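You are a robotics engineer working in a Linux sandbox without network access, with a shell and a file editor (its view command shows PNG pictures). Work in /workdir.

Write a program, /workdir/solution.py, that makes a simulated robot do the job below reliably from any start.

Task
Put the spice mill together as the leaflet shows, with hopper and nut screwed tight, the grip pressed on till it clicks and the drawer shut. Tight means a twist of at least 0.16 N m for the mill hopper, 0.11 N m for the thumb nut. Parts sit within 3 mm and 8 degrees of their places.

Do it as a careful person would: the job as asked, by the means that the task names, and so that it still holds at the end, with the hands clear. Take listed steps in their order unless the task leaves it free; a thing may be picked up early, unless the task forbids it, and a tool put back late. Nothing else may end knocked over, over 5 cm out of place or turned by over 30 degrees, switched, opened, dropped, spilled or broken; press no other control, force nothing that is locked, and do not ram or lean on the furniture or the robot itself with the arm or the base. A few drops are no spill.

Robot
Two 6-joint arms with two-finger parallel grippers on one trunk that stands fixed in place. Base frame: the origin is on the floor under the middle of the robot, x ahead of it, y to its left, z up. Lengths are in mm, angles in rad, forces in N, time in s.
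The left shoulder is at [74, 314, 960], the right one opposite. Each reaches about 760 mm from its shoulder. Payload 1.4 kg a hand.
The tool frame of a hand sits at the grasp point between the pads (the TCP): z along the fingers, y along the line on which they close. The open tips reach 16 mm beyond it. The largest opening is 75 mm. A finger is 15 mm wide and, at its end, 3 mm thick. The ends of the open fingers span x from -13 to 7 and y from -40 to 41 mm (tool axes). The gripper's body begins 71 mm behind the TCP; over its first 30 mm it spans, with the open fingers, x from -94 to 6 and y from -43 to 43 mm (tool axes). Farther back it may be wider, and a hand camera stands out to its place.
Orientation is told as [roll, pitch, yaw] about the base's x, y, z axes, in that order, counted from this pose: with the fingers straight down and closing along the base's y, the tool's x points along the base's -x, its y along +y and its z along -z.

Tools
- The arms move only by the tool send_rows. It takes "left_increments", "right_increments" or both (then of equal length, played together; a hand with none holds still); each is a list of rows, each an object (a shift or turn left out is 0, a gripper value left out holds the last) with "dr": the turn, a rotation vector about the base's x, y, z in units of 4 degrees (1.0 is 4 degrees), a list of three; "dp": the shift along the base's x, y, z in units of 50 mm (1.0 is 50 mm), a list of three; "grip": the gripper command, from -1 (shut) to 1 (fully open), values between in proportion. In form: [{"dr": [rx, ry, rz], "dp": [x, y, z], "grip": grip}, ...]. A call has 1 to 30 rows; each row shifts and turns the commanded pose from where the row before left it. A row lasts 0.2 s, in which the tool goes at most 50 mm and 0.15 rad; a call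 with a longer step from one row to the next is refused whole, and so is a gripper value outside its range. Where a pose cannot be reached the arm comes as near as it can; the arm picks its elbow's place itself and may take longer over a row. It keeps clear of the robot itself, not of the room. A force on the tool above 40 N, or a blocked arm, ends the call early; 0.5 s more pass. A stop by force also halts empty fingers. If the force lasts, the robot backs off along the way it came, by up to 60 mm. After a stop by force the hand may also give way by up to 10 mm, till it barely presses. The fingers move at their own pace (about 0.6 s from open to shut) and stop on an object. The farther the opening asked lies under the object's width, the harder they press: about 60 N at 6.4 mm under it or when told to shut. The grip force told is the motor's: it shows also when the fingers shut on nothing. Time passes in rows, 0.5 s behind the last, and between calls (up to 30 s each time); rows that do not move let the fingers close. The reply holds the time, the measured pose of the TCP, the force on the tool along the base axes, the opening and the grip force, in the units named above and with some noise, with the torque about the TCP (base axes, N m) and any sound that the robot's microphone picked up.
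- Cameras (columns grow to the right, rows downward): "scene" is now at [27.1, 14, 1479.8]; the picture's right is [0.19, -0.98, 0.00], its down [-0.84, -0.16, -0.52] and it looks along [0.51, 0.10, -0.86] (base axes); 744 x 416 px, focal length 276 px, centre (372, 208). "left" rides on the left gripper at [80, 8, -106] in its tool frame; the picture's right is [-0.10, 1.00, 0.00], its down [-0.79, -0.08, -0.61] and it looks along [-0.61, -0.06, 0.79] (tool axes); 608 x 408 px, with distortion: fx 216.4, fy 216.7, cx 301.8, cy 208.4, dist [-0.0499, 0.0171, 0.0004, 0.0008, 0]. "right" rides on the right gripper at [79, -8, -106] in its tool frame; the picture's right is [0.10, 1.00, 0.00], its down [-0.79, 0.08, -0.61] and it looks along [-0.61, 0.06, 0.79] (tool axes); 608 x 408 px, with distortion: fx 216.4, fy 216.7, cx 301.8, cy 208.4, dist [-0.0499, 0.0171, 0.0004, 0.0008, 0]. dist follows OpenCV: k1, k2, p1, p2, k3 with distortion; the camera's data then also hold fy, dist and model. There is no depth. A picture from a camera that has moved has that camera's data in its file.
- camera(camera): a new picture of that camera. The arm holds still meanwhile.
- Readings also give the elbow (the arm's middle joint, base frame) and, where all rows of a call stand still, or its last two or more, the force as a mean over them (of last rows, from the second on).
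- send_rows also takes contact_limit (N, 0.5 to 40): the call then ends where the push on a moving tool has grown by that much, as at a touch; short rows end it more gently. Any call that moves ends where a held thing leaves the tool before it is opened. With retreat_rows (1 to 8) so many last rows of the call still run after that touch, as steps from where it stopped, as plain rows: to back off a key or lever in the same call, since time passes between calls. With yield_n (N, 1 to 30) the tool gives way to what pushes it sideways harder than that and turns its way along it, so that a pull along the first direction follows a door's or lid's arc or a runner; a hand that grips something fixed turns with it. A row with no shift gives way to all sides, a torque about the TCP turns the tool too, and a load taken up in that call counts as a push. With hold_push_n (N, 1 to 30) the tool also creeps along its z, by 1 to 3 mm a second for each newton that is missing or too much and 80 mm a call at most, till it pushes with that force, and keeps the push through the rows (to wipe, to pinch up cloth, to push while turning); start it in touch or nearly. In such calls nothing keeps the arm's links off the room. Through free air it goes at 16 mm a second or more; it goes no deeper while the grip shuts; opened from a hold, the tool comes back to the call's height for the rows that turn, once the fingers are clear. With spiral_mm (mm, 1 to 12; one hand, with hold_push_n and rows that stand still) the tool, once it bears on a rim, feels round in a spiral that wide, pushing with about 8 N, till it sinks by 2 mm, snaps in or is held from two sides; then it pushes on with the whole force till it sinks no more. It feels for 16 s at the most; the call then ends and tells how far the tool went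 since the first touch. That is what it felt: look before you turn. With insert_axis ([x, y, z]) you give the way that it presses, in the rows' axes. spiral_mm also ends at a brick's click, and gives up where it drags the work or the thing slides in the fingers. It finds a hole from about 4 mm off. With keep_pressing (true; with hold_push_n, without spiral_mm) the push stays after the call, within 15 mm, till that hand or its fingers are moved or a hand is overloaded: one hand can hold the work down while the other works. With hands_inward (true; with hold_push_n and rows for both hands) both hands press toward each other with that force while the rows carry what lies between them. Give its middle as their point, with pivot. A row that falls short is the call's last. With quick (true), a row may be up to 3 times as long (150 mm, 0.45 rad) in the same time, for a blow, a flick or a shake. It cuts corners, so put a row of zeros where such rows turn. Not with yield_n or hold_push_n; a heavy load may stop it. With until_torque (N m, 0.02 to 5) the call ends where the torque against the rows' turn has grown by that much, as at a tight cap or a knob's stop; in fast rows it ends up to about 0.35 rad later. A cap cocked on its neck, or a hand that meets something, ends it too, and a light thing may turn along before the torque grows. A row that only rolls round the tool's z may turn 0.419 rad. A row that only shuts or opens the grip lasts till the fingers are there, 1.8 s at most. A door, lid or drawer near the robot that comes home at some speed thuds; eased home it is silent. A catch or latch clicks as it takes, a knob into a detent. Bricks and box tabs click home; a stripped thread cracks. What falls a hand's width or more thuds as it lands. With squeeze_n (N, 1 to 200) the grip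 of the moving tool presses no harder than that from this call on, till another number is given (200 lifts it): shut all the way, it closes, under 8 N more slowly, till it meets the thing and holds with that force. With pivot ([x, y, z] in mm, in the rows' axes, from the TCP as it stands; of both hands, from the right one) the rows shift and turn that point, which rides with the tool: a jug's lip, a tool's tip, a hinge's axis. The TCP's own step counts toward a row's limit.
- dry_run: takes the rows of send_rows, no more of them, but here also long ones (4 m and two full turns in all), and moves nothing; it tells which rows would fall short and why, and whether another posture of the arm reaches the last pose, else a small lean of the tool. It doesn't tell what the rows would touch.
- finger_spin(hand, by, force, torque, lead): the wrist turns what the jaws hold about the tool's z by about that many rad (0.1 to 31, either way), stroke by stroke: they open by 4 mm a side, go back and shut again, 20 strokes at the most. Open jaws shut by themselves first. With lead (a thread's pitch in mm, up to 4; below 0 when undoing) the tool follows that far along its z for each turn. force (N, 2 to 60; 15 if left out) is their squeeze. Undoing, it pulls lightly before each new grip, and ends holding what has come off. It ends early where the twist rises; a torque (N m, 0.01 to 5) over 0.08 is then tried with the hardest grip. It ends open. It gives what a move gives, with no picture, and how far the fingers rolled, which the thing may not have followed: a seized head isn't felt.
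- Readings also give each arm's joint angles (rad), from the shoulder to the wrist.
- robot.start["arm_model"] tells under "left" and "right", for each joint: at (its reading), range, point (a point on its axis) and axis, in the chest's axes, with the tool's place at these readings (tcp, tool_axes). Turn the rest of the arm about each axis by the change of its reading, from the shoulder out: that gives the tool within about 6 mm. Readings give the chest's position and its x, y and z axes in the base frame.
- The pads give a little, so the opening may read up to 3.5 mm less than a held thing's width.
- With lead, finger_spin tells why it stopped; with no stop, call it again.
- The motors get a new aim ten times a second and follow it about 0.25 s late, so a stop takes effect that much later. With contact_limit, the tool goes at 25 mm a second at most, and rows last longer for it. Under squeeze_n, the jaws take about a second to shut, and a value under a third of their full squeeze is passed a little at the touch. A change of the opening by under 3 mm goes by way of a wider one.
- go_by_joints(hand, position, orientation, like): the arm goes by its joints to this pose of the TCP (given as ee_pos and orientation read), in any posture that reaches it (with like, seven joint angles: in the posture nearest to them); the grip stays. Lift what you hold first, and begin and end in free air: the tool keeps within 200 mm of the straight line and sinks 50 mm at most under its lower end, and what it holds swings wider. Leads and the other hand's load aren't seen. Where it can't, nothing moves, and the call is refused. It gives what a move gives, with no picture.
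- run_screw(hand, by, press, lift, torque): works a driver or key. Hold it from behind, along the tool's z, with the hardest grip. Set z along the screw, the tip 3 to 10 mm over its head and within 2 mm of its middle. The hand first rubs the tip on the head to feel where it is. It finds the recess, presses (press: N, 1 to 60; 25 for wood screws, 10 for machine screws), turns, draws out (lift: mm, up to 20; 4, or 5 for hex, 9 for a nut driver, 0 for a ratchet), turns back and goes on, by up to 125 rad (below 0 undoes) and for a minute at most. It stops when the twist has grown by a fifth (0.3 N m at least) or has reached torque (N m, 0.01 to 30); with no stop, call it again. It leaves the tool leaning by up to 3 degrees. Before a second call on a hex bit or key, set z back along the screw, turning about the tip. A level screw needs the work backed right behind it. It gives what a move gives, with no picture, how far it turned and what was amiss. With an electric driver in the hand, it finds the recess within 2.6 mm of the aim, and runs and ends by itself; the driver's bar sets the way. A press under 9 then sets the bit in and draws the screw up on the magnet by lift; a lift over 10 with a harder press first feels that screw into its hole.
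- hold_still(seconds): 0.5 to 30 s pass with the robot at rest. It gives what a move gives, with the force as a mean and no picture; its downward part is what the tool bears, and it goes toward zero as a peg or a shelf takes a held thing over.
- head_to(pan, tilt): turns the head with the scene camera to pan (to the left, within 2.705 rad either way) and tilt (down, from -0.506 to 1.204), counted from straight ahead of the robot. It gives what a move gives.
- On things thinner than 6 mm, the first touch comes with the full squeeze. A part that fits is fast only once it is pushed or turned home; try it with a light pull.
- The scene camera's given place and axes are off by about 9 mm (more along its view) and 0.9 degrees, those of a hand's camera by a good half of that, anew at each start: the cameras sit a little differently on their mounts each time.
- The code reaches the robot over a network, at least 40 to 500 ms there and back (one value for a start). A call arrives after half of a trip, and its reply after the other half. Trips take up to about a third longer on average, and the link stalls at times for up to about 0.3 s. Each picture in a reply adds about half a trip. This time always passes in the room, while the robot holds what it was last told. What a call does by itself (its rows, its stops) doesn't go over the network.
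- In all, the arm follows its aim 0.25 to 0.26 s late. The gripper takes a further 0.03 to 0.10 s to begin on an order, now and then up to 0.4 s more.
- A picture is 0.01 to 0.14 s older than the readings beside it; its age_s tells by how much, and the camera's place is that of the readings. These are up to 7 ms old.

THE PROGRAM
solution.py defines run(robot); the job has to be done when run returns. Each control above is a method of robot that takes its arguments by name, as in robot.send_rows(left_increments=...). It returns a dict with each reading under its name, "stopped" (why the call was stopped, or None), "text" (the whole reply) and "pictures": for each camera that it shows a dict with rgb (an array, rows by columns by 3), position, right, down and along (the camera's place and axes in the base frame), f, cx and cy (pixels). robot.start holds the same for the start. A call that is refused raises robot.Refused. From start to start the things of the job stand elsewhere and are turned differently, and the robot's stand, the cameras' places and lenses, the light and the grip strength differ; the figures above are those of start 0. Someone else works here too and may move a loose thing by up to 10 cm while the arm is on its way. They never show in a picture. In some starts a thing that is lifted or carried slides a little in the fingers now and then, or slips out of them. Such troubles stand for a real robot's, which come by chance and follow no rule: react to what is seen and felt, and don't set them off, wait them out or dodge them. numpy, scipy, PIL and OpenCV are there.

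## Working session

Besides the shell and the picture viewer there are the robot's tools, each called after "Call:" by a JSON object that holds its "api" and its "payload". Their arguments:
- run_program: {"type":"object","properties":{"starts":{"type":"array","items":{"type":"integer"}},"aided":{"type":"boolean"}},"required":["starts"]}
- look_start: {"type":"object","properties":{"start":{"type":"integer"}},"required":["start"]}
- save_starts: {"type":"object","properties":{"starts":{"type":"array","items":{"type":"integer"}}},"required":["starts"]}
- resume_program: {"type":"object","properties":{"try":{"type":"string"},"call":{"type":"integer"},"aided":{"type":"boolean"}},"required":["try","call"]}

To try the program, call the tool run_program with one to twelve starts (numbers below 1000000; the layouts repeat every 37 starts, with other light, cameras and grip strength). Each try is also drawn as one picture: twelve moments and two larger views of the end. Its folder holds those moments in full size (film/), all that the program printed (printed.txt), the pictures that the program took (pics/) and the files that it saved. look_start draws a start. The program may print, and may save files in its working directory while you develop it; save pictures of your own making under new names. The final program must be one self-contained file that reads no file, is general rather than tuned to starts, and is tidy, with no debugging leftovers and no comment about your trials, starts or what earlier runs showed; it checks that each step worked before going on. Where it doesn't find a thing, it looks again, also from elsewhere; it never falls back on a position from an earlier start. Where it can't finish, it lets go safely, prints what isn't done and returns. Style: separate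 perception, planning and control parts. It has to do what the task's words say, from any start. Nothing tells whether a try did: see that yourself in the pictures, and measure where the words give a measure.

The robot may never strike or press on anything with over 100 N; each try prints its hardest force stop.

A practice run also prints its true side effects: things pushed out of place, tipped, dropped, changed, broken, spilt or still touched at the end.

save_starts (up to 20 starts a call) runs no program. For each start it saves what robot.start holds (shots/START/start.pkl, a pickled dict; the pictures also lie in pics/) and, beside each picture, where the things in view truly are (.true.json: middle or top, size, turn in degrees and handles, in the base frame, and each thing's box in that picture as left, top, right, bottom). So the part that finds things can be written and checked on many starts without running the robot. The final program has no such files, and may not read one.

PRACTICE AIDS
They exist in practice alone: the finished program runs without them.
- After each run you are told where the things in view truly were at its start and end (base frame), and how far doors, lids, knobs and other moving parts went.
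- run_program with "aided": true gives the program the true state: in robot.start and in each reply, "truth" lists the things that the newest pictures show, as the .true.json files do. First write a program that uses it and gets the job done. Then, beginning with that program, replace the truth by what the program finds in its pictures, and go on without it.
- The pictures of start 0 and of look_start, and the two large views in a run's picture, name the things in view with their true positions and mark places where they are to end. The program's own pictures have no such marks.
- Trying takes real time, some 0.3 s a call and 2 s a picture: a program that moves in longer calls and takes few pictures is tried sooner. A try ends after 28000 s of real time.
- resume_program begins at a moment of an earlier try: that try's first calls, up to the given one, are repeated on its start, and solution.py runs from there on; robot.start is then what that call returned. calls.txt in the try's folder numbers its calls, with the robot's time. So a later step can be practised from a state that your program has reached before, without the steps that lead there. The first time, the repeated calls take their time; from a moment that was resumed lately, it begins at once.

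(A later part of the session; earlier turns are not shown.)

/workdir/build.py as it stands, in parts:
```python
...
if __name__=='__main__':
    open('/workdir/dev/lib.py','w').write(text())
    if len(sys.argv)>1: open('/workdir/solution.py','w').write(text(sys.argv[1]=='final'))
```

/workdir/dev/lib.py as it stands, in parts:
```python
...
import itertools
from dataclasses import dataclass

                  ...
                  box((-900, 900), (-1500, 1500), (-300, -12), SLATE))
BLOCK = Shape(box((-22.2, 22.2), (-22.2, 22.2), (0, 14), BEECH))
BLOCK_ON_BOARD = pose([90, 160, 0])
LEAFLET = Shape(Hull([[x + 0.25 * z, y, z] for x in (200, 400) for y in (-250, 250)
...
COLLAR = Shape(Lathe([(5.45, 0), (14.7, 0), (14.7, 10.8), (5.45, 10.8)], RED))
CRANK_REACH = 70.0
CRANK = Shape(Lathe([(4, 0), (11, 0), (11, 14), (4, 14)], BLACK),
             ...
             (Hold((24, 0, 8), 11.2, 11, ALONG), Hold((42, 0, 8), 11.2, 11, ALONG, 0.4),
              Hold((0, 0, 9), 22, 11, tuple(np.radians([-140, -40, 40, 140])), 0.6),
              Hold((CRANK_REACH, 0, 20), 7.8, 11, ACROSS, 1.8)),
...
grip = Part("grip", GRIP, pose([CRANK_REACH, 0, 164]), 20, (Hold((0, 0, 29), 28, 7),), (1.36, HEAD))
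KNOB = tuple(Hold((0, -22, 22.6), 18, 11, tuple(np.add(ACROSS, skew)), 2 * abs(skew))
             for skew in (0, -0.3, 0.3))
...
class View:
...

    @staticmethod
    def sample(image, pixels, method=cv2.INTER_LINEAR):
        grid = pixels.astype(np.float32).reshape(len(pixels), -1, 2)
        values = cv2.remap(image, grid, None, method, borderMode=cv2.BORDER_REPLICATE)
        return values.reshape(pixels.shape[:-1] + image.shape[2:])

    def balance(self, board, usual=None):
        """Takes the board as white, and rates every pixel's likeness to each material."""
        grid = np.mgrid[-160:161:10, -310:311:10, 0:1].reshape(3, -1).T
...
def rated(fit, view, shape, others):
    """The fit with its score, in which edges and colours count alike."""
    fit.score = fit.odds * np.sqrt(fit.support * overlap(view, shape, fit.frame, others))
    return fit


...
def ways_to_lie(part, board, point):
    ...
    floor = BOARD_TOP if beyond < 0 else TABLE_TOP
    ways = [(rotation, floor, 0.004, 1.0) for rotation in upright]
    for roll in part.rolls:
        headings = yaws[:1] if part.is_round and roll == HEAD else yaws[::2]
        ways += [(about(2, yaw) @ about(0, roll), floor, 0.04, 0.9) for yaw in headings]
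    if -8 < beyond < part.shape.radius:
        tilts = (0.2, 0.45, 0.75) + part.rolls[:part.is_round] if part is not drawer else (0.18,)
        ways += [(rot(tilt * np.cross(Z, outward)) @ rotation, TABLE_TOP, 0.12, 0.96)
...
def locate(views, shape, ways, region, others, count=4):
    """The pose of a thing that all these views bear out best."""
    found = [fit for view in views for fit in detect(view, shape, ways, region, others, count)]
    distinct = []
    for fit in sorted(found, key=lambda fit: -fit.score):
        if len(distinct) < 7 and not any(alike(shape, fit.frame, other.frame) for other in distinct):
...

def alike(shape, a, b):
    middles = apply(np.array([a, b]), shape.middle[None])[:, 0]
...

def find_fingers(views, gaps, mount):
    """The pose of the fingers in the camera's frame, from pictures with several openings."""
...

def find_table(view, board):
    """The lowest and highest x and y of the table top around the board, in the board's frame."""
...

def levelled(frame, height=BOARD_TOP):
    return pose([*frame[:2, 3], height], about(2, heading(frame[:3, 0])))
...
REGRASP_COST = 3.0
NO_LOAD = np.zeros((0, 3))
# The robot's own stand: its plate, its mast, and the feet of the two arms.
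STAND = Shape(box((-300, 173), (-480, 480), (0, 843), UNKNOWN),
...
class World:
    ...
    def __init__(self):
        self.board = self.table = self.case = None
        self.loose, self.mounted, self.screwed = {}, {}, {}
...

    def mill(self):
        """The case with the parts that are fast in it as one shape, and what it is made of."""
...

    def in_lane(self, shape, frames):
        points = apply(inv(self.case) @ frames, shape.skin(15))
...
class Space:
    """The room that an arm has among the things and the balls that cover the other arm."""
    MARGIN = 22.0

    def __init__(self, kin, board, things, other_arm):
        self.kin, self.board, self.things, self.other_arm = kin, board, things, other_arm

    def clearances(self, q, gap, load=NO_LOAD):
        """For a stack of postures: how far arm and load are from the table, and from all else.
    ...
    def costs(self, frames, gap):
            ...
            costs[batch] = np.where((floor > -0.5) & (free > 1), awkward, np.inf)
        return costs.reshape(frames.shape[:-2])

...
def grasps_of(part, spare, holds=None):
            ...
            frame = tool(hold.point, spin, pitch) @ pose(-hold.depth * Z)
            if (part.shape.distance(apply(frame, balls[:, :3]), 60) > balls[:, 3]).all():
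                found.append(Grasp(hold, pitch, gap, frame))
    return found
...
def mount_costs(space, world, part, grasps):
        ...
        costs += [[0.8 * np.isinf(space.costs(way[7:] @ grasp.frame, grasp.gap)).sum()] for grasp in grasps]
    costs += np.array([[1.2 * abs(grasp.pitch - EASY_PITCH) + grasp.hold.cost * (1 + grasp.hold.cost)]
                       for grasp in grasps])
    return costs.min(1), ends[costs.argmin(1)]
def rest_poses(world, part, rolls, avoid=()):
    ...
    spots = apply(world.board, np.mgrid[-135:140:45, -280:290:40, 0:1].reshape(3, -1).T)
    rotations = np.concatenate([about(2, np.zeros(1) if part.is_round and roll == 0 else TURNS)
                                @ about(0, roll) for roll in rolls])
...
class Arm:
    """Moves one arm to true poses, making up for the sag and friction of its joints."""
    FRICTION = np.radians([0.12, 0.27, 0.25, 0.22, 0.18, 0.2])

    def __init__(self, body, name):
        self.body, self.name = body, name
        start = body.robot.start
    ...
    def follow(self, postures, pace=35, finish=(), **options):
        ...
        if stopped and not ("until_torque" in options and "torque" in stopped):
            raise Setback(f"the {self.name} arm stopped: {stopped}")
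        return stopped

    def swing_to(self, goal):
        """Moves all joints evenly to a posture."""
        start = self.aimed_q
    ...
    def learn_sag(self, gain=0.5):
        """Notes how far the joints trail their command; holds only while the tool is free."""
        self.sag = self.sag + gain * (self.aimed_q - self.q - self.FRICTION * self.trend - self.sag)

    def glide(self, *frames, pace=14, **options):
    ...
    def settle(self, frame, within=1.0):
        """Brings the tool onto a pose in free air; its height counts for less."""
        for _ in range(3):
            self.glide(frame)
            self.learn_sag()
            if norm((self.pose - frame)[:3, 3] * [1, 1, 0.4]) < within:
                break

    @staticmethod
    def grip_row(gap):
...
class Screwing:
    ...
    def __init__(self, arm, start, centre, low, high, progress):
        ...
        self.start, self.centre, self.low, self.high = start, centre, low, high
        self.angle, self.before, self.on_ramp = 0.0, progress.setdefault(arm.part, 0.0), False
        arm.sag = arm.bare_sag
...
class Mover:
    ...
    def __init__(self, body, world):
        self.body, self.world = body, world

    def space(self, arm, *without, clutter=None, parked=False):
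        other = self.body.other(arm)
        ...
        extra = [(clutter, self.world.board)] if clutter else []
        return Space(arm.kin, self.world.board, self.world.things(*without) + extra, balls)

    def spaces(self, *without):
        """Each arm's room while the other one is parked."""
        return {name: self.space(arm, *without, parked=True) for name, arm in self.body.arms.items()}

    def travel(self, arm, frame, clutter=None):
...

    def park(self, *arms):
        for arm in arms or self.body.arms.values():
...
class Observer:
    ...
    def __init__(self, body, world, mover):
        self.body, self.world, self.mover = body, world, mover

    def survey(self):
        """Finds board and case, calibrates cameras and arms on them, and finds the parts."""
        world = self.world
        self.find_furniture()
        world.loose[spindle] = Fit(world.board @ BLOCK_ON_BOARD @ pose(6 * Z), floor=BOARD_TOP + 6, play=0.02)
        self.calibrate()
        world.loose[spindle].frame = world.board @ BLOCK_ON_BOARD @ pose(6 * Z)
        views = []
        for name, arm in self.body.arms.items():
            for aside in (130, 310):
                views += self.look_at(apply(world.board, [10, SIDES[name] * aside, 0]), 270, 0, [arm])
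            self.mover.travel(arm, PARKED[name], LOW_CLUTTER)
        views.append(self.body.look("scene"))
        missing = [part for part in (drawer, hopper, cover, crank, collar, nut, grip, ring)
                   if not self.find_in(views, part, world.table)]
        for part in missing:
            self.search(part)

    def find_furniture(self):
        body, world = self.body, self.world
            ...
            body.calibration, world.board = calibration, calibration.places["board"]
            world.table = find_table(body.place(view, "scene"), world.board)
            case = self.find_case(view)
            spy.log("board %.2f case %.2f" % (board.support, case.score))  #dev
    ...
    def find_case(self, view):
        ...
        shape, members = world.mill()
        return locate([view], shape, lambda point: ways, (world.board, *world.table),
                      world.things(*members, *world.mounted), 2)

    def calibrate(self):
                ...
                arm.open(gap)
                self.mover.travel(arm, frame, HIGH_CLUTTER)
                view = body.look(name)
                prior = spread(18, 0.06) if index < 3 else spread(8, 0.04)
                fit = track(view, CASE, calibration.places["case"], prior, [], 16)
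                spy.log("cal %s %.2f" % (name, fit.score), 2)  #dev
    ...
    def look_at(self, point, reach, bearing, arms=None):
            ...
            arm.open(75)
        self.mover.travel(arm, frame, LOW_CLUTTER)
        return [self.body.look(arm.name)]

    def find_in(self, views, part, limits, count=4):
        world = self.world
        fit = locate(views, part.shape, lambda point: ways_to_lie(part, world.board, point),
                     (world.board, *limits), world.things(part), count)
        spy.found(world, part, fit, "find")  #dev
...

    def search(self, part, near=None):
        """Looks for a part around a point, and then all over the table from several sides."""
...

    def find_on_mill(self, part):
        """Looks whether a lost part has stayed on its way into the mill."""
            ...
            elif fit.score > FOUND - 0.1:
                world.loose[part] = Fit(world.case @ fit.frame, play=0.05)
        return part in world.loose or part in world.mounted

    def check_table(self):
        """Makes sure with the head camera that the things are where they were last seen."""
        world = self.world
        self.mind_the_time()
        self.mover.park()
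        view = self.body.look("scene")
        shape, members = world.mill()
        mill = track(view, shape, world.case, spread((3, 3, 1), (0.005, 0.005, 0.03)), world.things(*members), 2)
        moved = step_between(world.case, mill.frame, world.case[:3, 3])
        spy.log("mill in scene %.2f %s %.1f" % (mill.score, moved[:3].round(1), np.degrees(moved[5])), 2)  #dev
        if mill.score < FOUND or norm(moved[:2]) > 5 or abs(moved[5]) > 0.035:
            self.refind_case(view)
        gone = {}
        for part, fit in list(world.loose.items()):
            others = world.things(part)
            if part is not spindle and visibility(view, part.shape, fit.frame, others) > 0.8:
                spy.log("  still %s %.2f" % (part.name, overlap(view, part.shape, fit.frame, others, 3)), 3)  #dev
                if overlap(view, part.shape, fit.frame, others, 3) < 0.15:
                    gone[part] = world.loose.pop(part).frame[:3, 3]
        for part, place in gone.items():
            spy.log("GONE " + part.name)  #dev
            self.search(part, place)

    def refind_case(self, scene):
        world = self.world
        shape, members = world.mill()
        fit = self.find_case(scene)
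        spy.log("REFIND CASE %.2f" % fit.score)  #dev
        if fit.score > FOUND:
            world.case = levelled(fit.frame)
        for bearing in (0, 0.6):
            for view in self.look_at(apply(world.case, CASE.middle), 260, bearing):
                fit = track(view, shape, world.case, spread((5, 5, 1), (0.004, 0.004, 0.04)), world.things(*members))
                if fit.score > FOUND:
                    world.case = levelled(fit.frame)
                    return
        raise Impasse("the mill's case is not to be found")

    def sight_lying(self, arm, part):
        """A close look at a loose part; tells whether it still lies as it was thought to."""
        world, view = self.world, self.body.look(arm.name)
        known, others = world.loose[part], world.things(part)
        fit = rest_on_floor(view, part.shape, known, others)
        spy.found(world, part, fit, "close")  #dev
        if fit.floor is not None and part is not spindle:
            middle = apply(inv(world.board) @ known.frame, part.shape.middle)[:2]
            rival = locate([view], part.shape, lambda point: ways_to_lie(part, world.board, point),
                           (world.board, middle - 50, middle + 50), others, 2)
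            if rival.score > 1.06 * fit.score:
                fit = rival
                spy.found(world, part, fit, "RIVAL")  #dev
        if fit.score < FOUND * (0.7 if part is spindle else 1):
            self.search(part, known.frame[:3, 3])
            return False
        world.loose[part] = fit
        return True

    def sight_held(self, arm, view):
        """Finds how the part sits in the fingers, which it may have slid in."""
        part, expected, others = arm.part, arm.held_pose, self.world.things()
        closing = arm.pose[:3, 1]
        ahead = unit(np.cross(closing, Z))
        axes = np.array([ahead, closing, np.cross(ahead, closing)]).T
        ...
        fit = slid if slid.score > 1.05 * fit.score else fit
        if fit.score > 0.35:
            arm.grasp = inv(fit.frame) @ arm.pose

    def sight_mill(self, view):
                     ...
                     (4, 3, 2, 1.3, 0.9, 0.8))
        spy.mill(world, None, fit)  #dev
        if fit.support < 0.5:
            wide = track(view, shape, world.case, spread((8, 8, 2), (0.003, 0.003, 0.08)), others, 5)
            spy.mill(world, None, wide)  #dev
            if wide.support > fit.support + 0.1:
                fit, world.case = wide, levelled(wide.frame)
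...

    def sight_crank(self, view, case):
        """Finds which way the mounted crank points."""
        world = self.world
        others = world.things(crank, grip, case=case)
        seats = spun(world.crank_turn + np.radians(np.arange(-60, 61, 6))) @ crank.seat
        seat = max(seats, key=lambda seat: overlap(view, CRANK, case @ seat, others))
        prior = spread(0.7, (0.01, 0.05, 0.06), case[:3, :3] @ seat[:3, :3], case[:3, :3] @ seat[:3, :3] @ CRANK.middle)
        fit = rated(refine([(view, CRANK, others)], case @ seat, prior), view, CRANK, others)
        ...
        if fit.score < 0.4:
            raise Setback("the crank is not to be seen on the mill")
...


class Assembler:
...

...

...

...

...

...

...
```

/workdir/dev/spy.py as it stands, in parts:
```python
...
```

```bash
cd /workdir && cat > /tmp/e1.py <<'EOF'
import sys; sys.path.insert(0,'/workdir/dev')
from ed import *
sub(P1,"from dataclasses import dataclass","from dataclasses import dataclass, replace")
# models
sub(P2,"BLOCK = Shape(","# Lowest and highest x and y of the part of the table that things can lie on, from the board.\nTABLE = np.array([[-210.0, -475.0], [240.0, 560.0]])\nBLOCK = Shape(")
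sub(P2,"BLOCK_ON_BOARD = pose([90, 160, 0])","BLOCK_ON_BOARD, BLOCK_FLOOR = pose([90, 160, 0]), 6.0")
sub(P2,"Hold((0, 0, 9), 22, 11, tuple(np.radians([-140, -40, 40, 140])), 0.6),","Hold((0, 0, 9), 20.4, 11, tuple(np.radians([-157.5, -22.5, 22.5, 157.5])), 0.6),")
sub(P2,"Hold((0, -22, 22.6), 18, 11,","Hold((0, -24, 22.6), 18, 11,")
sub(P2,"CRANK_REACH = 70.0","CRANK_REACH, CRANK_DROOP = 70.0, 0.09")
# perception
cut(P3,"def find_table(","def levelled(","")
sub(P3,'''    found = [fit for view in views for fit in detect(view, shape, ways, region, others, count)]
''','''    found = [fit for view in views for fit in detect(view, shape, ways, region, others, count)
             if within(region, apply(fit.frame, shape.middle))]
''')
sub(P3,"def alike(shape, a, b):",'''def within(region, point):
    frame, low, high = region
    local = apply(inv(frame), point)[:2]
    return (local > low - 15).all() and (local < high + 15).all()


def alike(shape, a, b):''')
sub(P3,'''    ways = [(rotation, floor, 0.004, 1.0) for rotation in upright]
''','''    ways = [(rotation, floor, 0.004, 1.0) for rotation in upright]
    if part is spindle:
        in_block = norm((point - (board @ BLOCK_ON_BOARD)[:3, 3])[:2]) < 60
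        ways = [(np.eye(3), BOARD_TOP + BLOCK_FLOOR, 0.03, 1.0)] * int(in_block)
''')
sub(P3,'''    if -8 < beyond < part.shape.radius:
''','''    if -8 < beyond < part.shape.radius and part is not spindle:
''')
sub(P3,'''    """The fit with its score, in which edges and colours count alike."""
    fit.score = fit.odds * np.sqrt(fit.support * overlap(view, shape, fit.frame, others))
    return fit
''','''    """The fit with its score, in which edges and colours count alike.  Bare steel has so little
    colour that its edges count for more."""
    share = 0.2 if shape.colour == STEEL else 0.5
    fit.score = fit.odds * fit.support ** (1 - share) * overlap(view, shape, fit.frame, others) ** share
    return fit


def right_way_up(view, part, fit, others):
    """A tube has the same outline both ways up, so its inner edges have to decide."""
    if part not in (ring, hopper):
        return fit
    reverse = refine([(view, part.shape, others)], fit.frame @ pose(2 * part.shape.middle, about(0, np.pi)),
                     spread(1, 0.01), (2, 1.3, 0.9, 0.8))
    return replace(fit, frame=reverse.frame) if reverse.support > max(fit.support + 0.045, 0.6) else fit
''')
sub(P3,'''def find_fingers(''','''def best_of(view, shape, frames, priors, others, count=2):
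    """Tries many poses as they are, and refines the best; `priors(frame)` is their covariance."""
    tried = [rated(refine([(view, shape, others)], frame, np.zeros((6, 6)), (1.5,)), view, shape, others)
             for frame in frames]
    tried.sort(key=lambda fit: -fit.score * fit.support)
    fits = [rated(refine([(view, shape, others)], fit.frame, priors(fit.frame), (2, 1.3, 0.9, 0.8)),
                  view, shape, others) for fit in tried[:count]]
    return max(fits, key=lambda fit: fit.score * fit.support)


def find_fingers(''')
# planning
sub(P4,"self.board = self.table = self.case = None","self.board = self.case = None")
sub(P4,'''    def in_lane(self''','''    def on_thread(self, part):
        """The pose in the case's frame to which a part has been screwed down."""
        left = max(0.0, 1 - self.screwed[part] / part.thread.angle)
        return shifted(part.seat, left * part.thread.length * Z)

    def in_lane(self''')
sub(P4,'''    """The room that an arm has among the things and the balls that cover the other arm."""
    MARGIN = 22.0

    def __init__(self, kin, board, things, other_arm):
        self.kin, self.board, self.things, self.other_arm = kin, board, things, other_arm
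''','''    """The room that an arm has among the things and the balls that cover the other arm.
    `whim` adds chance to the costs, so that a plan that has failed is not made again."""
    MARGIN = 22.0

    def __init__(self, kin, board, things, other_arm, whim=0.0):
        self.kin, self.board, self.things, self.other_arm, self.whim = kin, board, things, other_arm, whim
''')
sub(P4,"        return costs.reshape(frames.shape[:-2])","        return costs.reshape(frames.shape[:-2]) + self.whim * CHANCE.random()")
sub(P4,"NO_LOAD = np.zeros((0, 3))","NO_LOAD = np.zeros((0, 3))\nCHANCE = np.random.default_rng(0)")
sub(P4,"60) > balls[:, 3]).all():\n                found.append","60) > balls[:, 3] + 2).all():\n                found.append")
sub(P4,'''    costs += np.array([[1.2 * abs(grasp.pitch - EASY_PITCH) + grasp.hold.cost * (1 + grasp.hold.cost)]
                       for grasp in grasps])''','''    costs += np.array([[1.2 * abs(grasp.pitch - EASY_PITCH) + 3 * (grasp.pitch > 1.1)
                        + grasp.hold.cost * (1 + grasp.hold.cost)] for grasp in grasps])''')
# control
sub(P5,'''0.22, 0.18, 0.2])
''','''0.22, 0.18, 0.2])
    MOST_SAG = np.radians([0.8, 1.5, 2.5, 1.6, 1.0, 1.0])
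    MOST_LAG = 40.0
''')
sub(P5,'''            raise Setback(f"the {self.name} arm stopped: {stopped}")
''','''            raise Setback(f"the {self.name} arm stopped: {stopped}")
        if norm((self.read_pose - self.command)[:3, 3]) > self.MOST_LAG:
            self.follow([self.q])
            raise Setback(f"the {self.name} arm is held up")
''')
sub(P5,'''        self.sag = self.sag + gain * (self.aimed_q - self.q - self.FRICTION * self.trend - self.sag)
''','''        trailing = self.aimed_q - self.q - self.FRICTION * self.trend
        self.sag = np.clip(self.sag + gain * (trailing - self.sag), -self.MOST_SAG, self.MOST_SAG)
''')
sub(P5,'''        """Brings the tool onto a pose in free air; its height counts for less."""
        for _ in range(3):
            self.glide(frame)
            self.learn_sag()
''','''        """Brings the tool onto a pose in free air; its height counts for less."""
        for _ in range(3):
            self.glide(frame)
            if norm((self.pose - frame)[:3, 3]) > 14:
                self.follow([self.q + self.sag])
                raise Setback(f"something is in the {self.name} hand's way")
            self.learn_sag()
''')
# job
sub(P6,'''        self.body, self.world = body, world

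    def space(self, arm, *without, clutter=None, parked=False):''','''        self.body, self.world, self.whim = body, world, 0.0

    def space(self, arm, *without, clutter=None, parked=False, whim=0.0):''')
sub(P6,"self.world.things(*without) + extra, balls)","self.world.things(*without) + extra, balls, whim)")
sub(P6,'''        return {name: self.space(arm, *without, parked=True) for name, arm in self.body.arms.items()}
''','''        return {name: self.space(arm, *without, parked=True, whim=self.whim)
                for name, arm in self.body.arms.items()}
''')
sub(P6,'''    def park(self, *arms):''','''    def reach(self, arm, frame, clutter):
        """Travels to a pose that can be done without; tells whether the arm got there."""
        try:
            self.travel(arm, frame, clutter)
        except Setback:
            return False
        return True

    def park(self, *arms):''')
cut(P6,'''        self.body, self.world, self.mover = body, world, mover
''','''    def find_furniture(''','''        self.body, self.world, self.mover = body, world, mover
        self.last_seen = {}

    def survey(self):
        """Finds board and case, calibrates cameras and arms on them, and finds the parts."""
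        world = self.world
        self.mover.park()
        self.find_furniture()
        self.calibrate()
        world.loose[spindle] = Fit(world.board @ BLOCK_ON_BOARD @ pose(BLOCK_FLOOR * Z),
                                   floor=BOARD_TOP + BLOCK_FLOOR, play=0.02)
        views = []
        for name, arm in self.body.arms.items():
            for aside in (130, 310):
                views += self.look_at(apply(world.board, [10, SIDES[name] * aside, 0]), 270, 0, [arm])
            self.mover.travel(arm, PARKED[name], LOW_CLUTTER)
        views.append(self.body.look("scene"))
        for part in (drawer, hopper, cover, crank, collar, nut, grip, ring):
            self.find_in(views, part)

''')
sub(P6,'''            world.table = find_table(body.place(view, "scene"), world.board)
            case = self.find_case(view)''','''            case = self.find_case(body.place(view, "scene"))''')
sub(P6,"(world.board, *world.table),\n","(world.board, *TABLE),\n")
sub(P6,'''                self.mover.travel(arm, frame, HIGH_CLUTTER)
                view = body.look(name)
                prior = spread(18, 0.06) if index < 3 else spread(8, 0.04)
''','''                self.mover.reach(arm, frame, HIGH_CLUTTER)
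                view = body.look(name)
                prior = spread(18, 0.06) if index < 3 else spread(8, 0.04)
''')
sub(P6,'''        self.mover.travel(arm, frame, LOW_CLUTTER)
        return [self.body.look(arm.name)]

    def find_in(self, views, part, limits, count=4):''','''        return [self.body.look(arm.name)] if self.mover.reach(arm, frame, LOW_CLUTTER) else []

    def find_in(self, views, part):''')
sub(P6,"(world.board, *limits), world.things(part), count)","(world.board, *TABLE), world.things(part))")
cut(P6,"    def search(self, part, near=None):","    def find_on_mill(",'''    def search(self, part):
        """Looks for a part around where it was last, and then all over the table from several sides."""
        world, near = self.world, self.last_seen.get(part)
        if near is not None and norm((near - world.case[:3, 3])[:2]) < 130 and self.find_on_mill(part):
            return
        spots = [(apply(world.board, [x, y, 0]), bearing) for bearing in (0.6, -0.6)
                 for x, y in ((0, 280), (0, -280), (-90, 0), (130, 180), (130, -180))]
        if near is not None:
            spots.sort(key=lambda spot: norm(spot[0] - near))
            spots[:0] = [(np.r_[near[:2], BOARD_TOP], bearing) for bearing in (0, 0.7)]
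        views = []
        for point, bearing in spots:
            views = views[-1:] + self.look_at(point, 230, bearing)
            if self.find_in(views, part):
                return

    def lose(self, part):
        self.last_seen[part] = self.world.loose.pop(part).frame[:3, 3]

''')
cut(P6,"    def check_table(self):","    def refind_case(",'''    def check_table(self):
        """Makes sure with the head camera that the things are where they were last seen, and
        searches for those that are not."""
        world = self.world
        self.mind_the_time()
        self.mover.park()
        view = self.body.look("scene")
        self.follow_board(view)
        shape, members = world.mill()
        mill = track(view, shape, world.case, spread((3, 3, 1), (0.005, 0.005, 0.03)), world.things(*members), 2)
        moved = step_between(world.case, mill.frame, world.case[:3, 3])
        spy.log("mill in scene %.2f %s %.1f" % (mill.score, moved[:3].round(1), np.degrees(moved[5])), 2)  #dev
        if mill.score < FOUND or norm(moved[:2]) > 5 or abs(moved[5]) > 0.035:
            self.refind_case(view)
        for part, fit in list(world.loose.items()):
            others = world.things(part)
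            if part is spindle or fit.floor is None or visibility(view, part.shape, fit.frame, others) < 0.8:
                continue
            spy.log("  still %s %.2f" % (part.name, overlap(view, part.shape, fit.frame, others, 3)), 3)  #dev
            if overlap(view, part.shape, fit.frame, others, 3) < 0.15:
                spy.log("GONE " + part.name)  #dev
                self.lose(part)
        for part in PARTS:
            if not world.knows(part):
                self.search(part)

    def follow_board(self, view):
        """If the board has slid, so has all that stands on it."""
        world = self.world
        fit = refine([(view, BOARD, world.things())], world.board, spread((10, 10, 0.01), (1e-4, 1e-4, 0.02)),
                     (5, 4, 3, 2, 1.3, 0.9))
        moved = step_between(world.board, fit.frame, world.board[:3, 3])
        spy.log("board in scene %.2f %s %.1f" % (fit.support, moved[:3].round(1), np.degrees(moved[5])), 2)  #dev
        if fit.support > 0.4 and norm(moved[:2]) + 200 * abs(moved[5]) > 4:
            spy.log("BOARD MOVED")  #dev
            motion = levelled(fit.frame) @ inv(world.board)
            world.board, world.case = motion @ world.board, motion @ world.case
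            for loose in world.loose.values():
                if loose.floor != TABLE_TOP:
                    loose.frame = motion @ loose.frame

''')
sub(P4,'''    def mill(self):''','''    def knows(self, part):
        return part in self.loose or part in self.mounted

    def mill(self):''')
sub(P6,"        return part in world.loose or part in world.mounted\n","        return world.knows(part)\n")
cut(P6,"        known, others = world.loose[part], world.things(part)\n","    def sight_held(",'''        known, others = world.loose[part], world.things(part)
        if part in world.screwed:
            known.frame = self.sight_mill(view) @ world.on_thread(part)
            return True
        fit = rest_on_floor(view, part.shape, known, others)
        spy.found(world, part, fit, "close")  #dev
        if fit.floor is not None and (part is not spindle or fit.score < FOUND):
            middle = apply(inv(world.board) @ known.frame, part.shape.middle)[:2]
            rival = locate([view], part.shape, lambda point: ways_to_lie(part, world.board, point),
                           (world.board, middle - 50, middle + 50), others, 2)
            if rival.score > 1.06 * fit.score:
                fit = rival
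                spy.found(world, part, fit, "RIVAL")  #dev
        if fit.score < FOUND - 0.05:
            self.lose(part)
            return False
        world.loose[part] = right_way_up(view, part, fit, others)
        if world.loose[part] is not fit: spy.log("FLIPPED")  #dev
        return True

''')
sub(P6,'''        if fit.score > 0.35:
            arm.grasp = inv(fit.frame) @ arm.pose
''','''        if fit.score > 0.35:
            arm.grasp = inv(right_way_up(view, part, fit, others).frame) @ arm.pose
''')
sub(P6,'''        spy.mill(world, None, fit)  #dev
        if fit.support < 0.5:
''','''        spy.mill(world, None, fit)  #dev
        if fit.support < 0.5 and visibility(view, CASE, world.case, others) < 0.15:
            return world.case
        if fit.support < 0.5:
''')
cut(P6,"    def sight_crank(self","class Assembler",'''    def sight_crank(self, view, case):
        """Finds which way the mounted crank points; it droops until the nut is tight."""
        world = self.world
        droop = pose(rotation=about(1, CRANK_DROOP * (nut not in world.mounted)))
        seats = case @ spun(world.crank_turn + np.radians(np.arange(-60, 61, 3))) @ crank.seat @ droop
        fit = best_of(view, CRANK, seats, lambda seat: spread(0.7, (0.01, 0.025, 0.03), seat[:3, :3],
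                                                              seat[:3, :3] @ CRANK.middle),
                      world.things(crank, grip, case=case))
        spy.crank(world, case, fit)  #dev
        if fit.support > 0.5:
            world.mounted[crank] = inv(case) @ fit.frame
            world.crank_turn = heading(world.mounted[crank][:3, 0])
        return fit.support > 0.5


''')
sub(P6,"        self.done, self.last_seen = [], {}\n","        self.done = []\n")
sub(P6,'''        self.mover.park()
        self.observer.survey()
''','''        self.persist(self.observer.survey)
''')
sub(P6,'''        for setbacks in range(7):
            try:
                if setbacks:
                    self.recover()
''','''        for setbacks in range(8):
            self.mover.whim = 1.5 * (setbacks > 1)
            try:
                if setbacks:
                    self.free_hands()
''')
sub(P6,'''            if arm.part in world.screwed or arm.part in world.mounted:
                arm.release()
''','''            if arm.part in world.screwed and arm.part not in world.mounted:
                world.loose[arm.part] = Fit(world.case @ world.on_thread(arm.part))
            if arm.part in world.screwed or arm.part in world.mounted:
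                arm.release()
''')
cut(P6,"    def recover(self):","    def install(",'')
sub(P6,'''            if part in world.mounted:
                continue
            move = self.plan(part)''','''            if part in world.mounted:
                continue
            if part not in world.loose:
                raise Setback(f"the {part.name} is not to be found")
            move = self.plan(part)''')
sub(P6,"        self.last_seen[part] = world.loose.pop(part).frame[:3, 3]\n","        self.observer.lose(part)\n")
sub(P6,"            self.last_seen[part] = arm.pose[:3, 3]","            self.observer.last_seen[part] = arm.pose[:3, 3]")
sub(P6,'''        arm.settle(shifted(target, 20 * Z), 2.0)
        arm.glide(target)
        if norm((arm.pose - target)[:3, 3]) > 1.8:''','''        arm.settle(shifted(target, 20 * Z), 2.0)
        arm.glide(target)
        if 1.8 < norm((arm.pose - target)[:3, 3]) < 8:''')
sub(P6,'''        rests = variants(part, rest_poses(self.world, part, ([] if part is spindle else [0]) + [part.rolls[0]]))
        rests = rests.reshape(-1, 4, 4)
''','''        rolls = [0] * (part is not spindle) + list(part.rolls)
        rests = np.concatenate([variants(part, rest_poses(self.world, part, [roll])).reshape(-1, 4, 4)
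                                for roll in rolls])
''')
sub(P6,'''        goal = case @ world.seat(part)
        if part is drawer:''','''        goal = case @ world.seat(part)
        if arm.held_pose[2, 2] < 0.5:
            raise Setback(f"the {part.name} is the wrong way up")
        if part is drawer:''')
sub(P6,'''        arm.glide(*(case @ pose([0, depth, drawer.seat[2, 3]]) @ held for depth in depths), pace=6)
''','''        heights = drawer.seat[2, 3] + np.array([1, 2, 2, 2, 2 if left else 5])
        arm.glide(*(case @ pose(np.c_[0 * depths, depths, heights]) @ held), pace=6)
''')
sub(P6,"(-left if left else 13), 5)","(-left if left else 12), 5)")
sub(P6,'''        helper = self.steady_crank(arm) if part is nut else None
''','''        world.screwed.setdefault(part, 0.0)
        helper = self.steady_crank(arm) if part is nut else None
''')
sub(P6,'''        if not tight:
            before = arm.pose[2, 3]
            arm.glide(shifted(arm.pose, 14 * Z))
            if arm.pose[2, 3] > before + 4:
                del world.screwed[part]
            raise Setback''','''        if not tight:
            if part is hopper and self.comes_off(arm):
                del world.screwed[part]
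            raise Setback''')
sub(P6,'''    def steady_crank(self, arm):''','''    @staticmethod
    def comes_off(arm):
        """Whether a light pull lifts the held part.  Not for the nut: the spindle would come along."""
        before = arm.pose[2, 3]
        arm.glide(shifted(arm.pose, 14 * Z))
        return arm.pose[2, 3] > before + 4

    def steady_crank(self, arm):''')
sub(P6,"if fit.score > 0.4 and out > 2.5:","if fit.score > 0.4 and out > 4:")
sub(P5,"progress.setdefault(arm.part, 0.0)","progress[arm.part]")
# spy
S='/workdir/dev/spy.py'
sub(S,"table=W.table,","table=None,")
sub(S,"def end(j):",'''def crank(W,case,f):
    F=G['inv'](case)@f.frame;T=truth.get('mill crank');C=truth.get('spice mill case')
    log('crank seen %.2f (%.2f) turn %.1f pin %s'%(f.score,f.support,np.degrees(G['heading'](F[:3,0])),G['apply'](F,[70,0,0]).round(1))+(' |true %.0f'%G['wrap'](T['yaw']-C['yaw'],360) if T and C else ''))
def end(j):''')
sub('/workdir/dev/rp.py',"W.board,W.case,W.table,W.crank_turn=d['board'],d['case'],d['table'],d['turn']","W.board,W.case,W.crank_turn=d['board'],d['case'],d['turn']")
EOF
python3 /tmp/e1.py && python3 build.py && python3 dev/names.py; grep -n "table" dev/t_plan.py; cat dev/par.sh; cat dev/t_plan.py
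```

```text
unused local eye in edges
unused local spacing in edges
unused local around in __init__
unused local turn in edges
unused local gap in fingers
unused local spare in fingers
unused local side in fingers
unused local z in fingers
unused local elbow in balls
unused local motor in balls
unused local back in cast
unused local spacing in outline
unused local outward in ways_to_lie
unused local floor in ways_to_lie
unused local least in detect
unused local ways in locate
unused local region in locate
unused local count in locate
unused local middle in confirmed
unused local view in best_of
unused local shape in best_of
unused local priors in best_of
unused local others in best_of
unused local mount in find_fingers
unused local cuff in find_fingers
unused local index in solve
unused local frame in free_turn
unused local centre in free_turn
unused local gap in free_turn
unused local angles in free_turn
unused local free in run_lengths
unused local way in run_lengths
unused local ways in mount_costs
unused local lift in plan_move
unused local least in via_rests
unused local to_go in via_rests
unused local seat in plan_steadying
unused local without in spaces
unused local point in lambda
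unused local misfits in calibrate
unused local reach in look_at
unused local bearing in look_at
unused local tilt in verify
stored, never read set()
unknown attribute sum 787
lines 2545 longest 117
cd /workdir; python3 build.py; cd dev; export OMP_NUM_THREADS=1 OPENBLAS_NUM_THREADS=1
f=$1; shift
python3 $f 0 "$@" > o1.txt 2>&1 &
python3 $f 1 "$@" > o2.txt 2>&1
wait; cat o1.txt o2.txt
from data import *
import json,sys
from m_fing import mount
def layout(s):
    T={}
    for c in ['scene','left','right']:
        for t in json.load(open(f'/workdir/shots/{s}/pics/000_{c}.true.json'))['things']: T[t['name']]=t
    W=World();sp=T['burr spindle']['centre'];W.board=pose([sp[0]-90,sp[1]-160,752]);c=T['spice mill case']
    W.case=pose(np.r_[c['centre'][:2],752],about(2,np.radians(c['yaw'])))@pose([0,5,0])
    for n,p in NAMES.items():
        t=T[n];R=about(2,np.radians(t['yaw']));c=np.array(t['centre']);a=np.radians(t['tilt'])
        if t['tilt']>70: R=R@about(0,a)
        elif a: R=rot(a*np.cross(Z,board_edge(W.board,c)[1]))@R
        F=pose(c-R@p.shape.middle,R)
        if not a: F[2,3]=t['foot_top_z'][0]
        W.loose[p]=Fit(F)
    return W
K={h:Kinematics(np.array([60.,300*s,960]),mount(h)) for h,s in(('left',1),('right',-1))}
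PARK={h:K[h].inverse(tool([220,500*s,1010])) for h,s in(('left',1),('right',-1))}
OTHER={'left':'right','right':'left'}
def spaces(W,*wo): return {h:Space(K[h],W.board,W.things(*wo),K[OTHER[h]].balls(PARK[OTHER[h]],75)) for h in K}
def desc(m):
    T=m.start@m.grasp.frame
    return '%s%s(p%.0f>%.0f c%.1f)'%(m.arm[0].upper(),'' if m.mounts else '*',np.degrees(np.arctan2(-T[2,0],-T[2,2])),np.degrees(m.grasp.pitch),m.cost)
def routes(W,p,m):
    S=spaces(W)[m.arm];k=K[m.arm];a=k.inverse(shifted(m.start,HOVER*Z)@m.grasp.frame)
    r=S.route(PARK[m.arm],a,m.grasp.gap);S=spaces(W,p)[m.arm]
    b=k.inverse(shifted(m.end,(p.entry+30 if m.mounts and p is not drawer else HOVER)*Z)@m.grasp.frame)
    r2=S.route(a,b,m.grasp.hold.width,apply(inv(m.grasp.frame),p.shape.skin(15)))
    return ''.join('X' if x is None else str(len(x)) for x in(r,r2))
if __name__=='__main__':
  L=range(37) if len(sys.argv)<3 else map(int,sys.argv[2:])
  for s in list(L)[int(sys.argv[1])::2]:
    W=layout(s);o='%2d'%s;t=time.time()
    for p in PARTS[1:]:
        if W.in_lane(p.shape,W.loose[p].frame):
            m=plan_move(spaces(W,p),W,p,HOVER) or plan_move(spaces(W,p),W,p,HOVER,spare=4.5);o+=' aside:'+p.name[:3]+(desc(m) if m else '!!!')
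            if m: W.loose[p]=Fit(m.end)
    for p in PARTS:
        o+=' '+p.name[:3]+':';S=spaces(W,p);G=S
        if p is crank: W.crank_turn=plan_crank_turn(S,W);o+='<%.0f>'%np.degrees(W.crank_turn)
        if p is nut:
            room,h,F,sp=plan_steadying(S,W.case@W.mounted[crank]);o+='[%s %.0f]'%(h,room);G={h:sp} if h else S
        for k in range(4):
            m=plan_move(S,W,p,HOVER,G)
            if not m: m=plan_move(S,W,p,HOVER,G,spare=4.5);o+='n'
            if not m: o+='!!!';break
            o+=desc(m)+routes(W,p,m)
            if m.mounts: break
            F=m.end
            if abs(angle_between(F[:3,2],Z)-SIDE-0.2)<0.01: F=canonical(p,F);F=F@pose(rotation=about(0,-0.2*np.sign(F[2,1])))
            W.loose[p]=Fit(F)
        del W.loose[p];W.mounted[p]=W.seat(p)
        if p is drawer:
            S=spaces(W,p);way=drawer_way(W.case,1)@m.grasp.frame;fr=np.isfinite(S[m.arm].costs(way,75));out=88-(24,36,50)[int(fr[7])+int(fr[7:].all())];o+=' out%d'%out
            for k in range(3):
                h,g,out=plan_shutting(S,W.case,out)
                if h is None: o+=' shut!!!';break
                o+=' %s(g%.0f s%.0f p%.0f)>%.0f'%(h[0],g.gap,np.degrees(heading(-g.frame[:3,0])),np.degrees(g.pitch),out)
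                if not out: break
            o+=' push'
            if os.environ.get('DR'): break
    print(o if '!' in o or 'X' in o or '<0>' not in o or len(sys.argv)>2 else o[:o.index('push')],'%.0fs'%(time.time()-t),flush=True)
```

```bash
cd /workdir && cat > /tmp/e2.py <<'EOF'
import sys; sys.path.insert(0,'/workdir/dev')
from ed import *
sub(P4,"        return costs.reshape(frames.shape[:-2]) + self.whim * CHANCE.random()","        costs += self.whim * (CHANCE.random() + CHANCE.random(len(costs)) / 2)\n        return costs.reshape(frames.shape[:-2])")
sub(P3,'''        ways = [(np.eye(3), BOARD_TOP + BLOCK_FLOOR, 0.03, 1.0)] * int(in_block)
''','''        ways = [(np.eye(3), floor + BLOCK_FLOOR, 0.03, 1.0 if in_block else 0.85)]
''')
sub(P4,"np.zeros(1) if part.is_round and roll == 0 else TURNS","np.zeros(1) if part.is_round and roll in (0, HEAD) else TURNS")
cut(P6,'''        rolls = [0] * (part is not spindle) + list(part.rolls)
''','''        if not np.isfinite(costs).any():''','''        rests = np.concatenate([rest_poses(self.world, part, [roll])
                                for roll in (0,) * (part is not spindle) + part.rolls])
        rests = variants(part, rests).reshape(-1, 4, 4)
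        grasp = Grasp(part.holds[0], 0, min(75, arm.width + 14), arm.grasp)
        costs = pick_costs(self.mover.space(arm), [grasp], rests, (0, HOVER), 0.75)[0]
        costs += norm(rests[:, :3, 3] - arm.pose[:3, 3], axis=1) / 200 + 3 * (1 - rests[:, 2, 2])
''')
sub(P6,'''            if arm.part in world.screwed and arm.part not in world.mounted:
                world.loose[arm.part] = Fit(world.case @ world.on_thread(arm.part))
''','')
sub(P6,'''        world = self.world
        for arm in sorted(self.body.arms.values(), key=lambda arm: arm.part is None):
''','''        world = self.world
        for part in world.screwed.keys() - world.mounted.keys():
            world.loose[part] = Fit(world.case @ world.on_thread(part))
        for arm in sorted(self.body.arms.values(), key=lambda arm: arm.part is None):
''')
sub(P6,'''                world.loose[part] = Fit(world.case @ fit.frame, play=0.05)
        return world.knows''','''                world.loose[part] = Fit(world.case @ fit.frame, play=0.05)
                if part.thread and norm((fit.frame - part.seat)[:3, 3]) < part.thread.length + 3.5:
                    world.screwed[part] = 0.0
        return world.knows''')
EOF
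python3 /tmp/e2.py && python3 build.py && cd dev && cat > t_x.py <<'EOF'
from rp import *
import re,spy
spy.G=vars(lib)
def cases(part):
  for s in (75,79,82,85,87,88,97,103,105):
    seen=set()
    for l in open(f'../runs/028_start{s}/log.txt').read().splitlines():
        m=re.search(r'#(\d+) (close %s)'%part.name,l)
        if m and m[1] not in seen:
            seen.add(m[1]);v,W,d=get(f'028_start{s}',int(m[1]));t=d['truth'][spy.NM[part.name]]
            if t['tilt']==0 and t['pic']==int(m[1]):
                spy.truth=d['truth'];yield s,v,W,apply(spy.tw(W),t['centre'])
for part in (nut,collar,grip,ring,cover,hopper):
  C=list(cases(part));S=part.shape.solids[0]
  for kr,kz in ((1,1),(1.02,1),(1.04,1),(1.04,1.04),(1.06,1.02))[:5 if part is nut else 2]:
    sh=Shape(Lathe(S.profile*[kr,kz],S.material));o=[]
    for s,v,W,c in C:
        F=pose(c-part.shape.middle);f=refine([(v,sh,W.things(part))],F,spread(10,0.004),(4,3,2,1.3,0.9,0.8,0.8))
        e=(f.frame-F)[:3,3];o.append((e@unit(v.frame[:3,3]-c),e[2],f.support))
    print(part.name,kr,kz,len(o),np.mean(o,0),np.std(o,0))
EOF
python3 t_x.py; grep -h -B1 -A3 -E "GONE" ../runs/028_*/log.txt | cut -c3-150 | head -30; grep -v '^[23]' ../runs/028_start105/log.txt | grep "ring burr" | cut -c3-150
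```

```text
thumb nut 1 1 19 [4.51 4.8  0.82] [1.94 1.43 0.03]
thumb nut 1.02 1 19 [2.43 3.72 0.82] [2.05 1.63 0.03]
thumb nut 1.04 1 19 [0.25 2.59 0.81] [2.14 1.87 0.03]
thumb nut 1.04 1.04 19 [-1.94  1.12  0.82] [2.15 2.02 0.03]
thumb nut 1.06 1.02 19 [-2.92  0.77  0.81] [2.23 2.2  0.03]
collar 1 1 9 [-1.    0.16  0.81] [1.51 0.54 0.02]
collar 1.02 1 9 [-3.82 -1.64  0.81] [1.51 0.56 0.02]
grip 1 1 2 [4.25 5.53 0.75] [1.2  0.73 0.02]
grip 1.02 1 2 [2.12 4.17 0.75] [1.08 0.65 0.02]
ring burr 1 1 15 [0.32 1.1  0.75] [1.72 0.94 0.06]
ring burr 1.02 1 15 [-2.55 -0.91  0.75] [1.62 1.   0.06]
cover 1 1 11 [0.22 1.63 0.73] [2.36 0.93 0.03]
cover 1.02 1 11 [-3.19 -0.65  0.73] [2.31 0.95 0.03]
hopper 1 1 10 [0.98 1.36 0.69] [2.33 1.03 0.04]
hopper 1.02 1 10 [-1.17  0.15  0.68] [2.59 1.24 0.04]
  96s c44 #15 find ring burr 0.70 (0.80) at [552. 484. 751.] tilt 0 |true err [-1.7  1.1 -0.6] tilt 0
 199s c95 #23 MOVE ring burr left mount hold (0, 0, 20) pitch 30>30 gap 60 cost 0.5 to [510. 133. 828.]
 204s c98 #24 close ring burr 0.60 (0.69) at [554. 483. 752.] tilt 0 |true err [0.3 0.5 0.2] tilt 0
 204s c98 #24 RIVAL ring burr 0.65 (0.68) at [508. 468. 763.] tilt 99 |true err [-45.2 -14.6  11. ] tilt 0
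 208s c100 #25 MOVE ring burr left mount hold (0, 0, 20) pitch -24>75 gap 60 cost 2.7 to [510. 133. 828.]
 213s c102 #26 close ring burr 0.34 (0.63) at [512. 463. 761.] tilt 90 |true err [-41.5 -19.5   8.9] tilt 0
 213s c102 #26 RIVAL ring burr 0.74 (0.82) at [551. 482. 753.] tilt 0 |true err [-1.9 -0.8  0.8] tilt 0
 218s c104 #27 MOVE ring burr left mount hold (0, 0, 20) pitch 30>30 gap 60 cost 0.5 to [510. 133. 828.]
 223s c106 #28 close ring burr 0.60 (0.68) at [553. 484. 752.] tilt 0 |true err [0.  0.7 0.4] tilt 0
 223s c106 #28 RIVAL ring burr 0.65 (0.69) at [511. 468. 761.] tilt 99 |true err [-42.5 -14.7   8.9] tilt 0
 227s c108 #29 MOVE ring burr left mount hold (0, 0, 20) pitch -24>75 gap 60 cost 2.8 to [510. 133. 828.]
 232s c110 #30 close ring burr 0.32 (0.60) at [511. 464. 761.] tilt 90 |true err [-42.1 -18.9   9.1] tilt 0
 232s c110 #30 RIVAL ring burr 0.75 (0.81) at [551. 483. 753.] tilt 0 |true err [-1.8 -0.1  0.9] tilt 0
 238s c112 #31 MOVE ring burr left mount hold (0, 0, 20) pitch 30>30 gap 60 cost 0.5 to [510. 133. 828.]
 242s c114 #32 close ring burr 0.61 (0.71) at [553. 484. 752.] tilt 0 |true err [0.1 0.7 0.2] tilt 0
 259s c127 #34 VERIFY ring burr 0.45 off [0.4 0.8 0.1] tilt 0.5 |true foot 76.0 (seat 76.3) tilt 0
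```

```bash
cd /workdir/dev && cat > t_y.py <<'EOF'
from rp import *
import re,spy
spy.G=vars(lib)
ims=[]
for part,L in ((nut,[(75,76),(79,51),(79,54),(82,59),(85,51),(103,54)]),(grip,[(97,64),(103,59)])):
  for s,i in L:
    v,W,d=get(f'028_start{s}',i);t=d['truth'][spy.NM[part.name]];print(s,i,t['size'],t['tilt'],t['pic'])
    f=refine([(v,part.shape,W.things(part))],W.loose[part].frame,spread(10,0.004),(4,3,2,1.3,0.9,0.8,0.8))
    ims.append(draw(v,[(part.shape,f.frame)],380,pad=8))
v,W,d=get('028_start105',24);ims.append(draw(v,[(RING,W.loose[ring].frame)],380,pad=110))
tile(ims,5,'../v/a.png')
EOF
python3 t_y.py
```

```text
75 76 [24.0, 23.0, 21.0] 0 76
79 51 [24.0, 23.0, 21.0] 0 51
79 54 [24.0, 23.0, 21.0] 0 54
82 59 [24.0, 23.0, 21.0] 0 59
85 51 [24.0, 23.0, 21.0] 0 51
103 54 [24.0, 23.0, 21.0] 0 54
97 64 [28.0, 28.0, 39.0] 0 64
103 59 [28.0, 28.0, 39.0] 0 59
```

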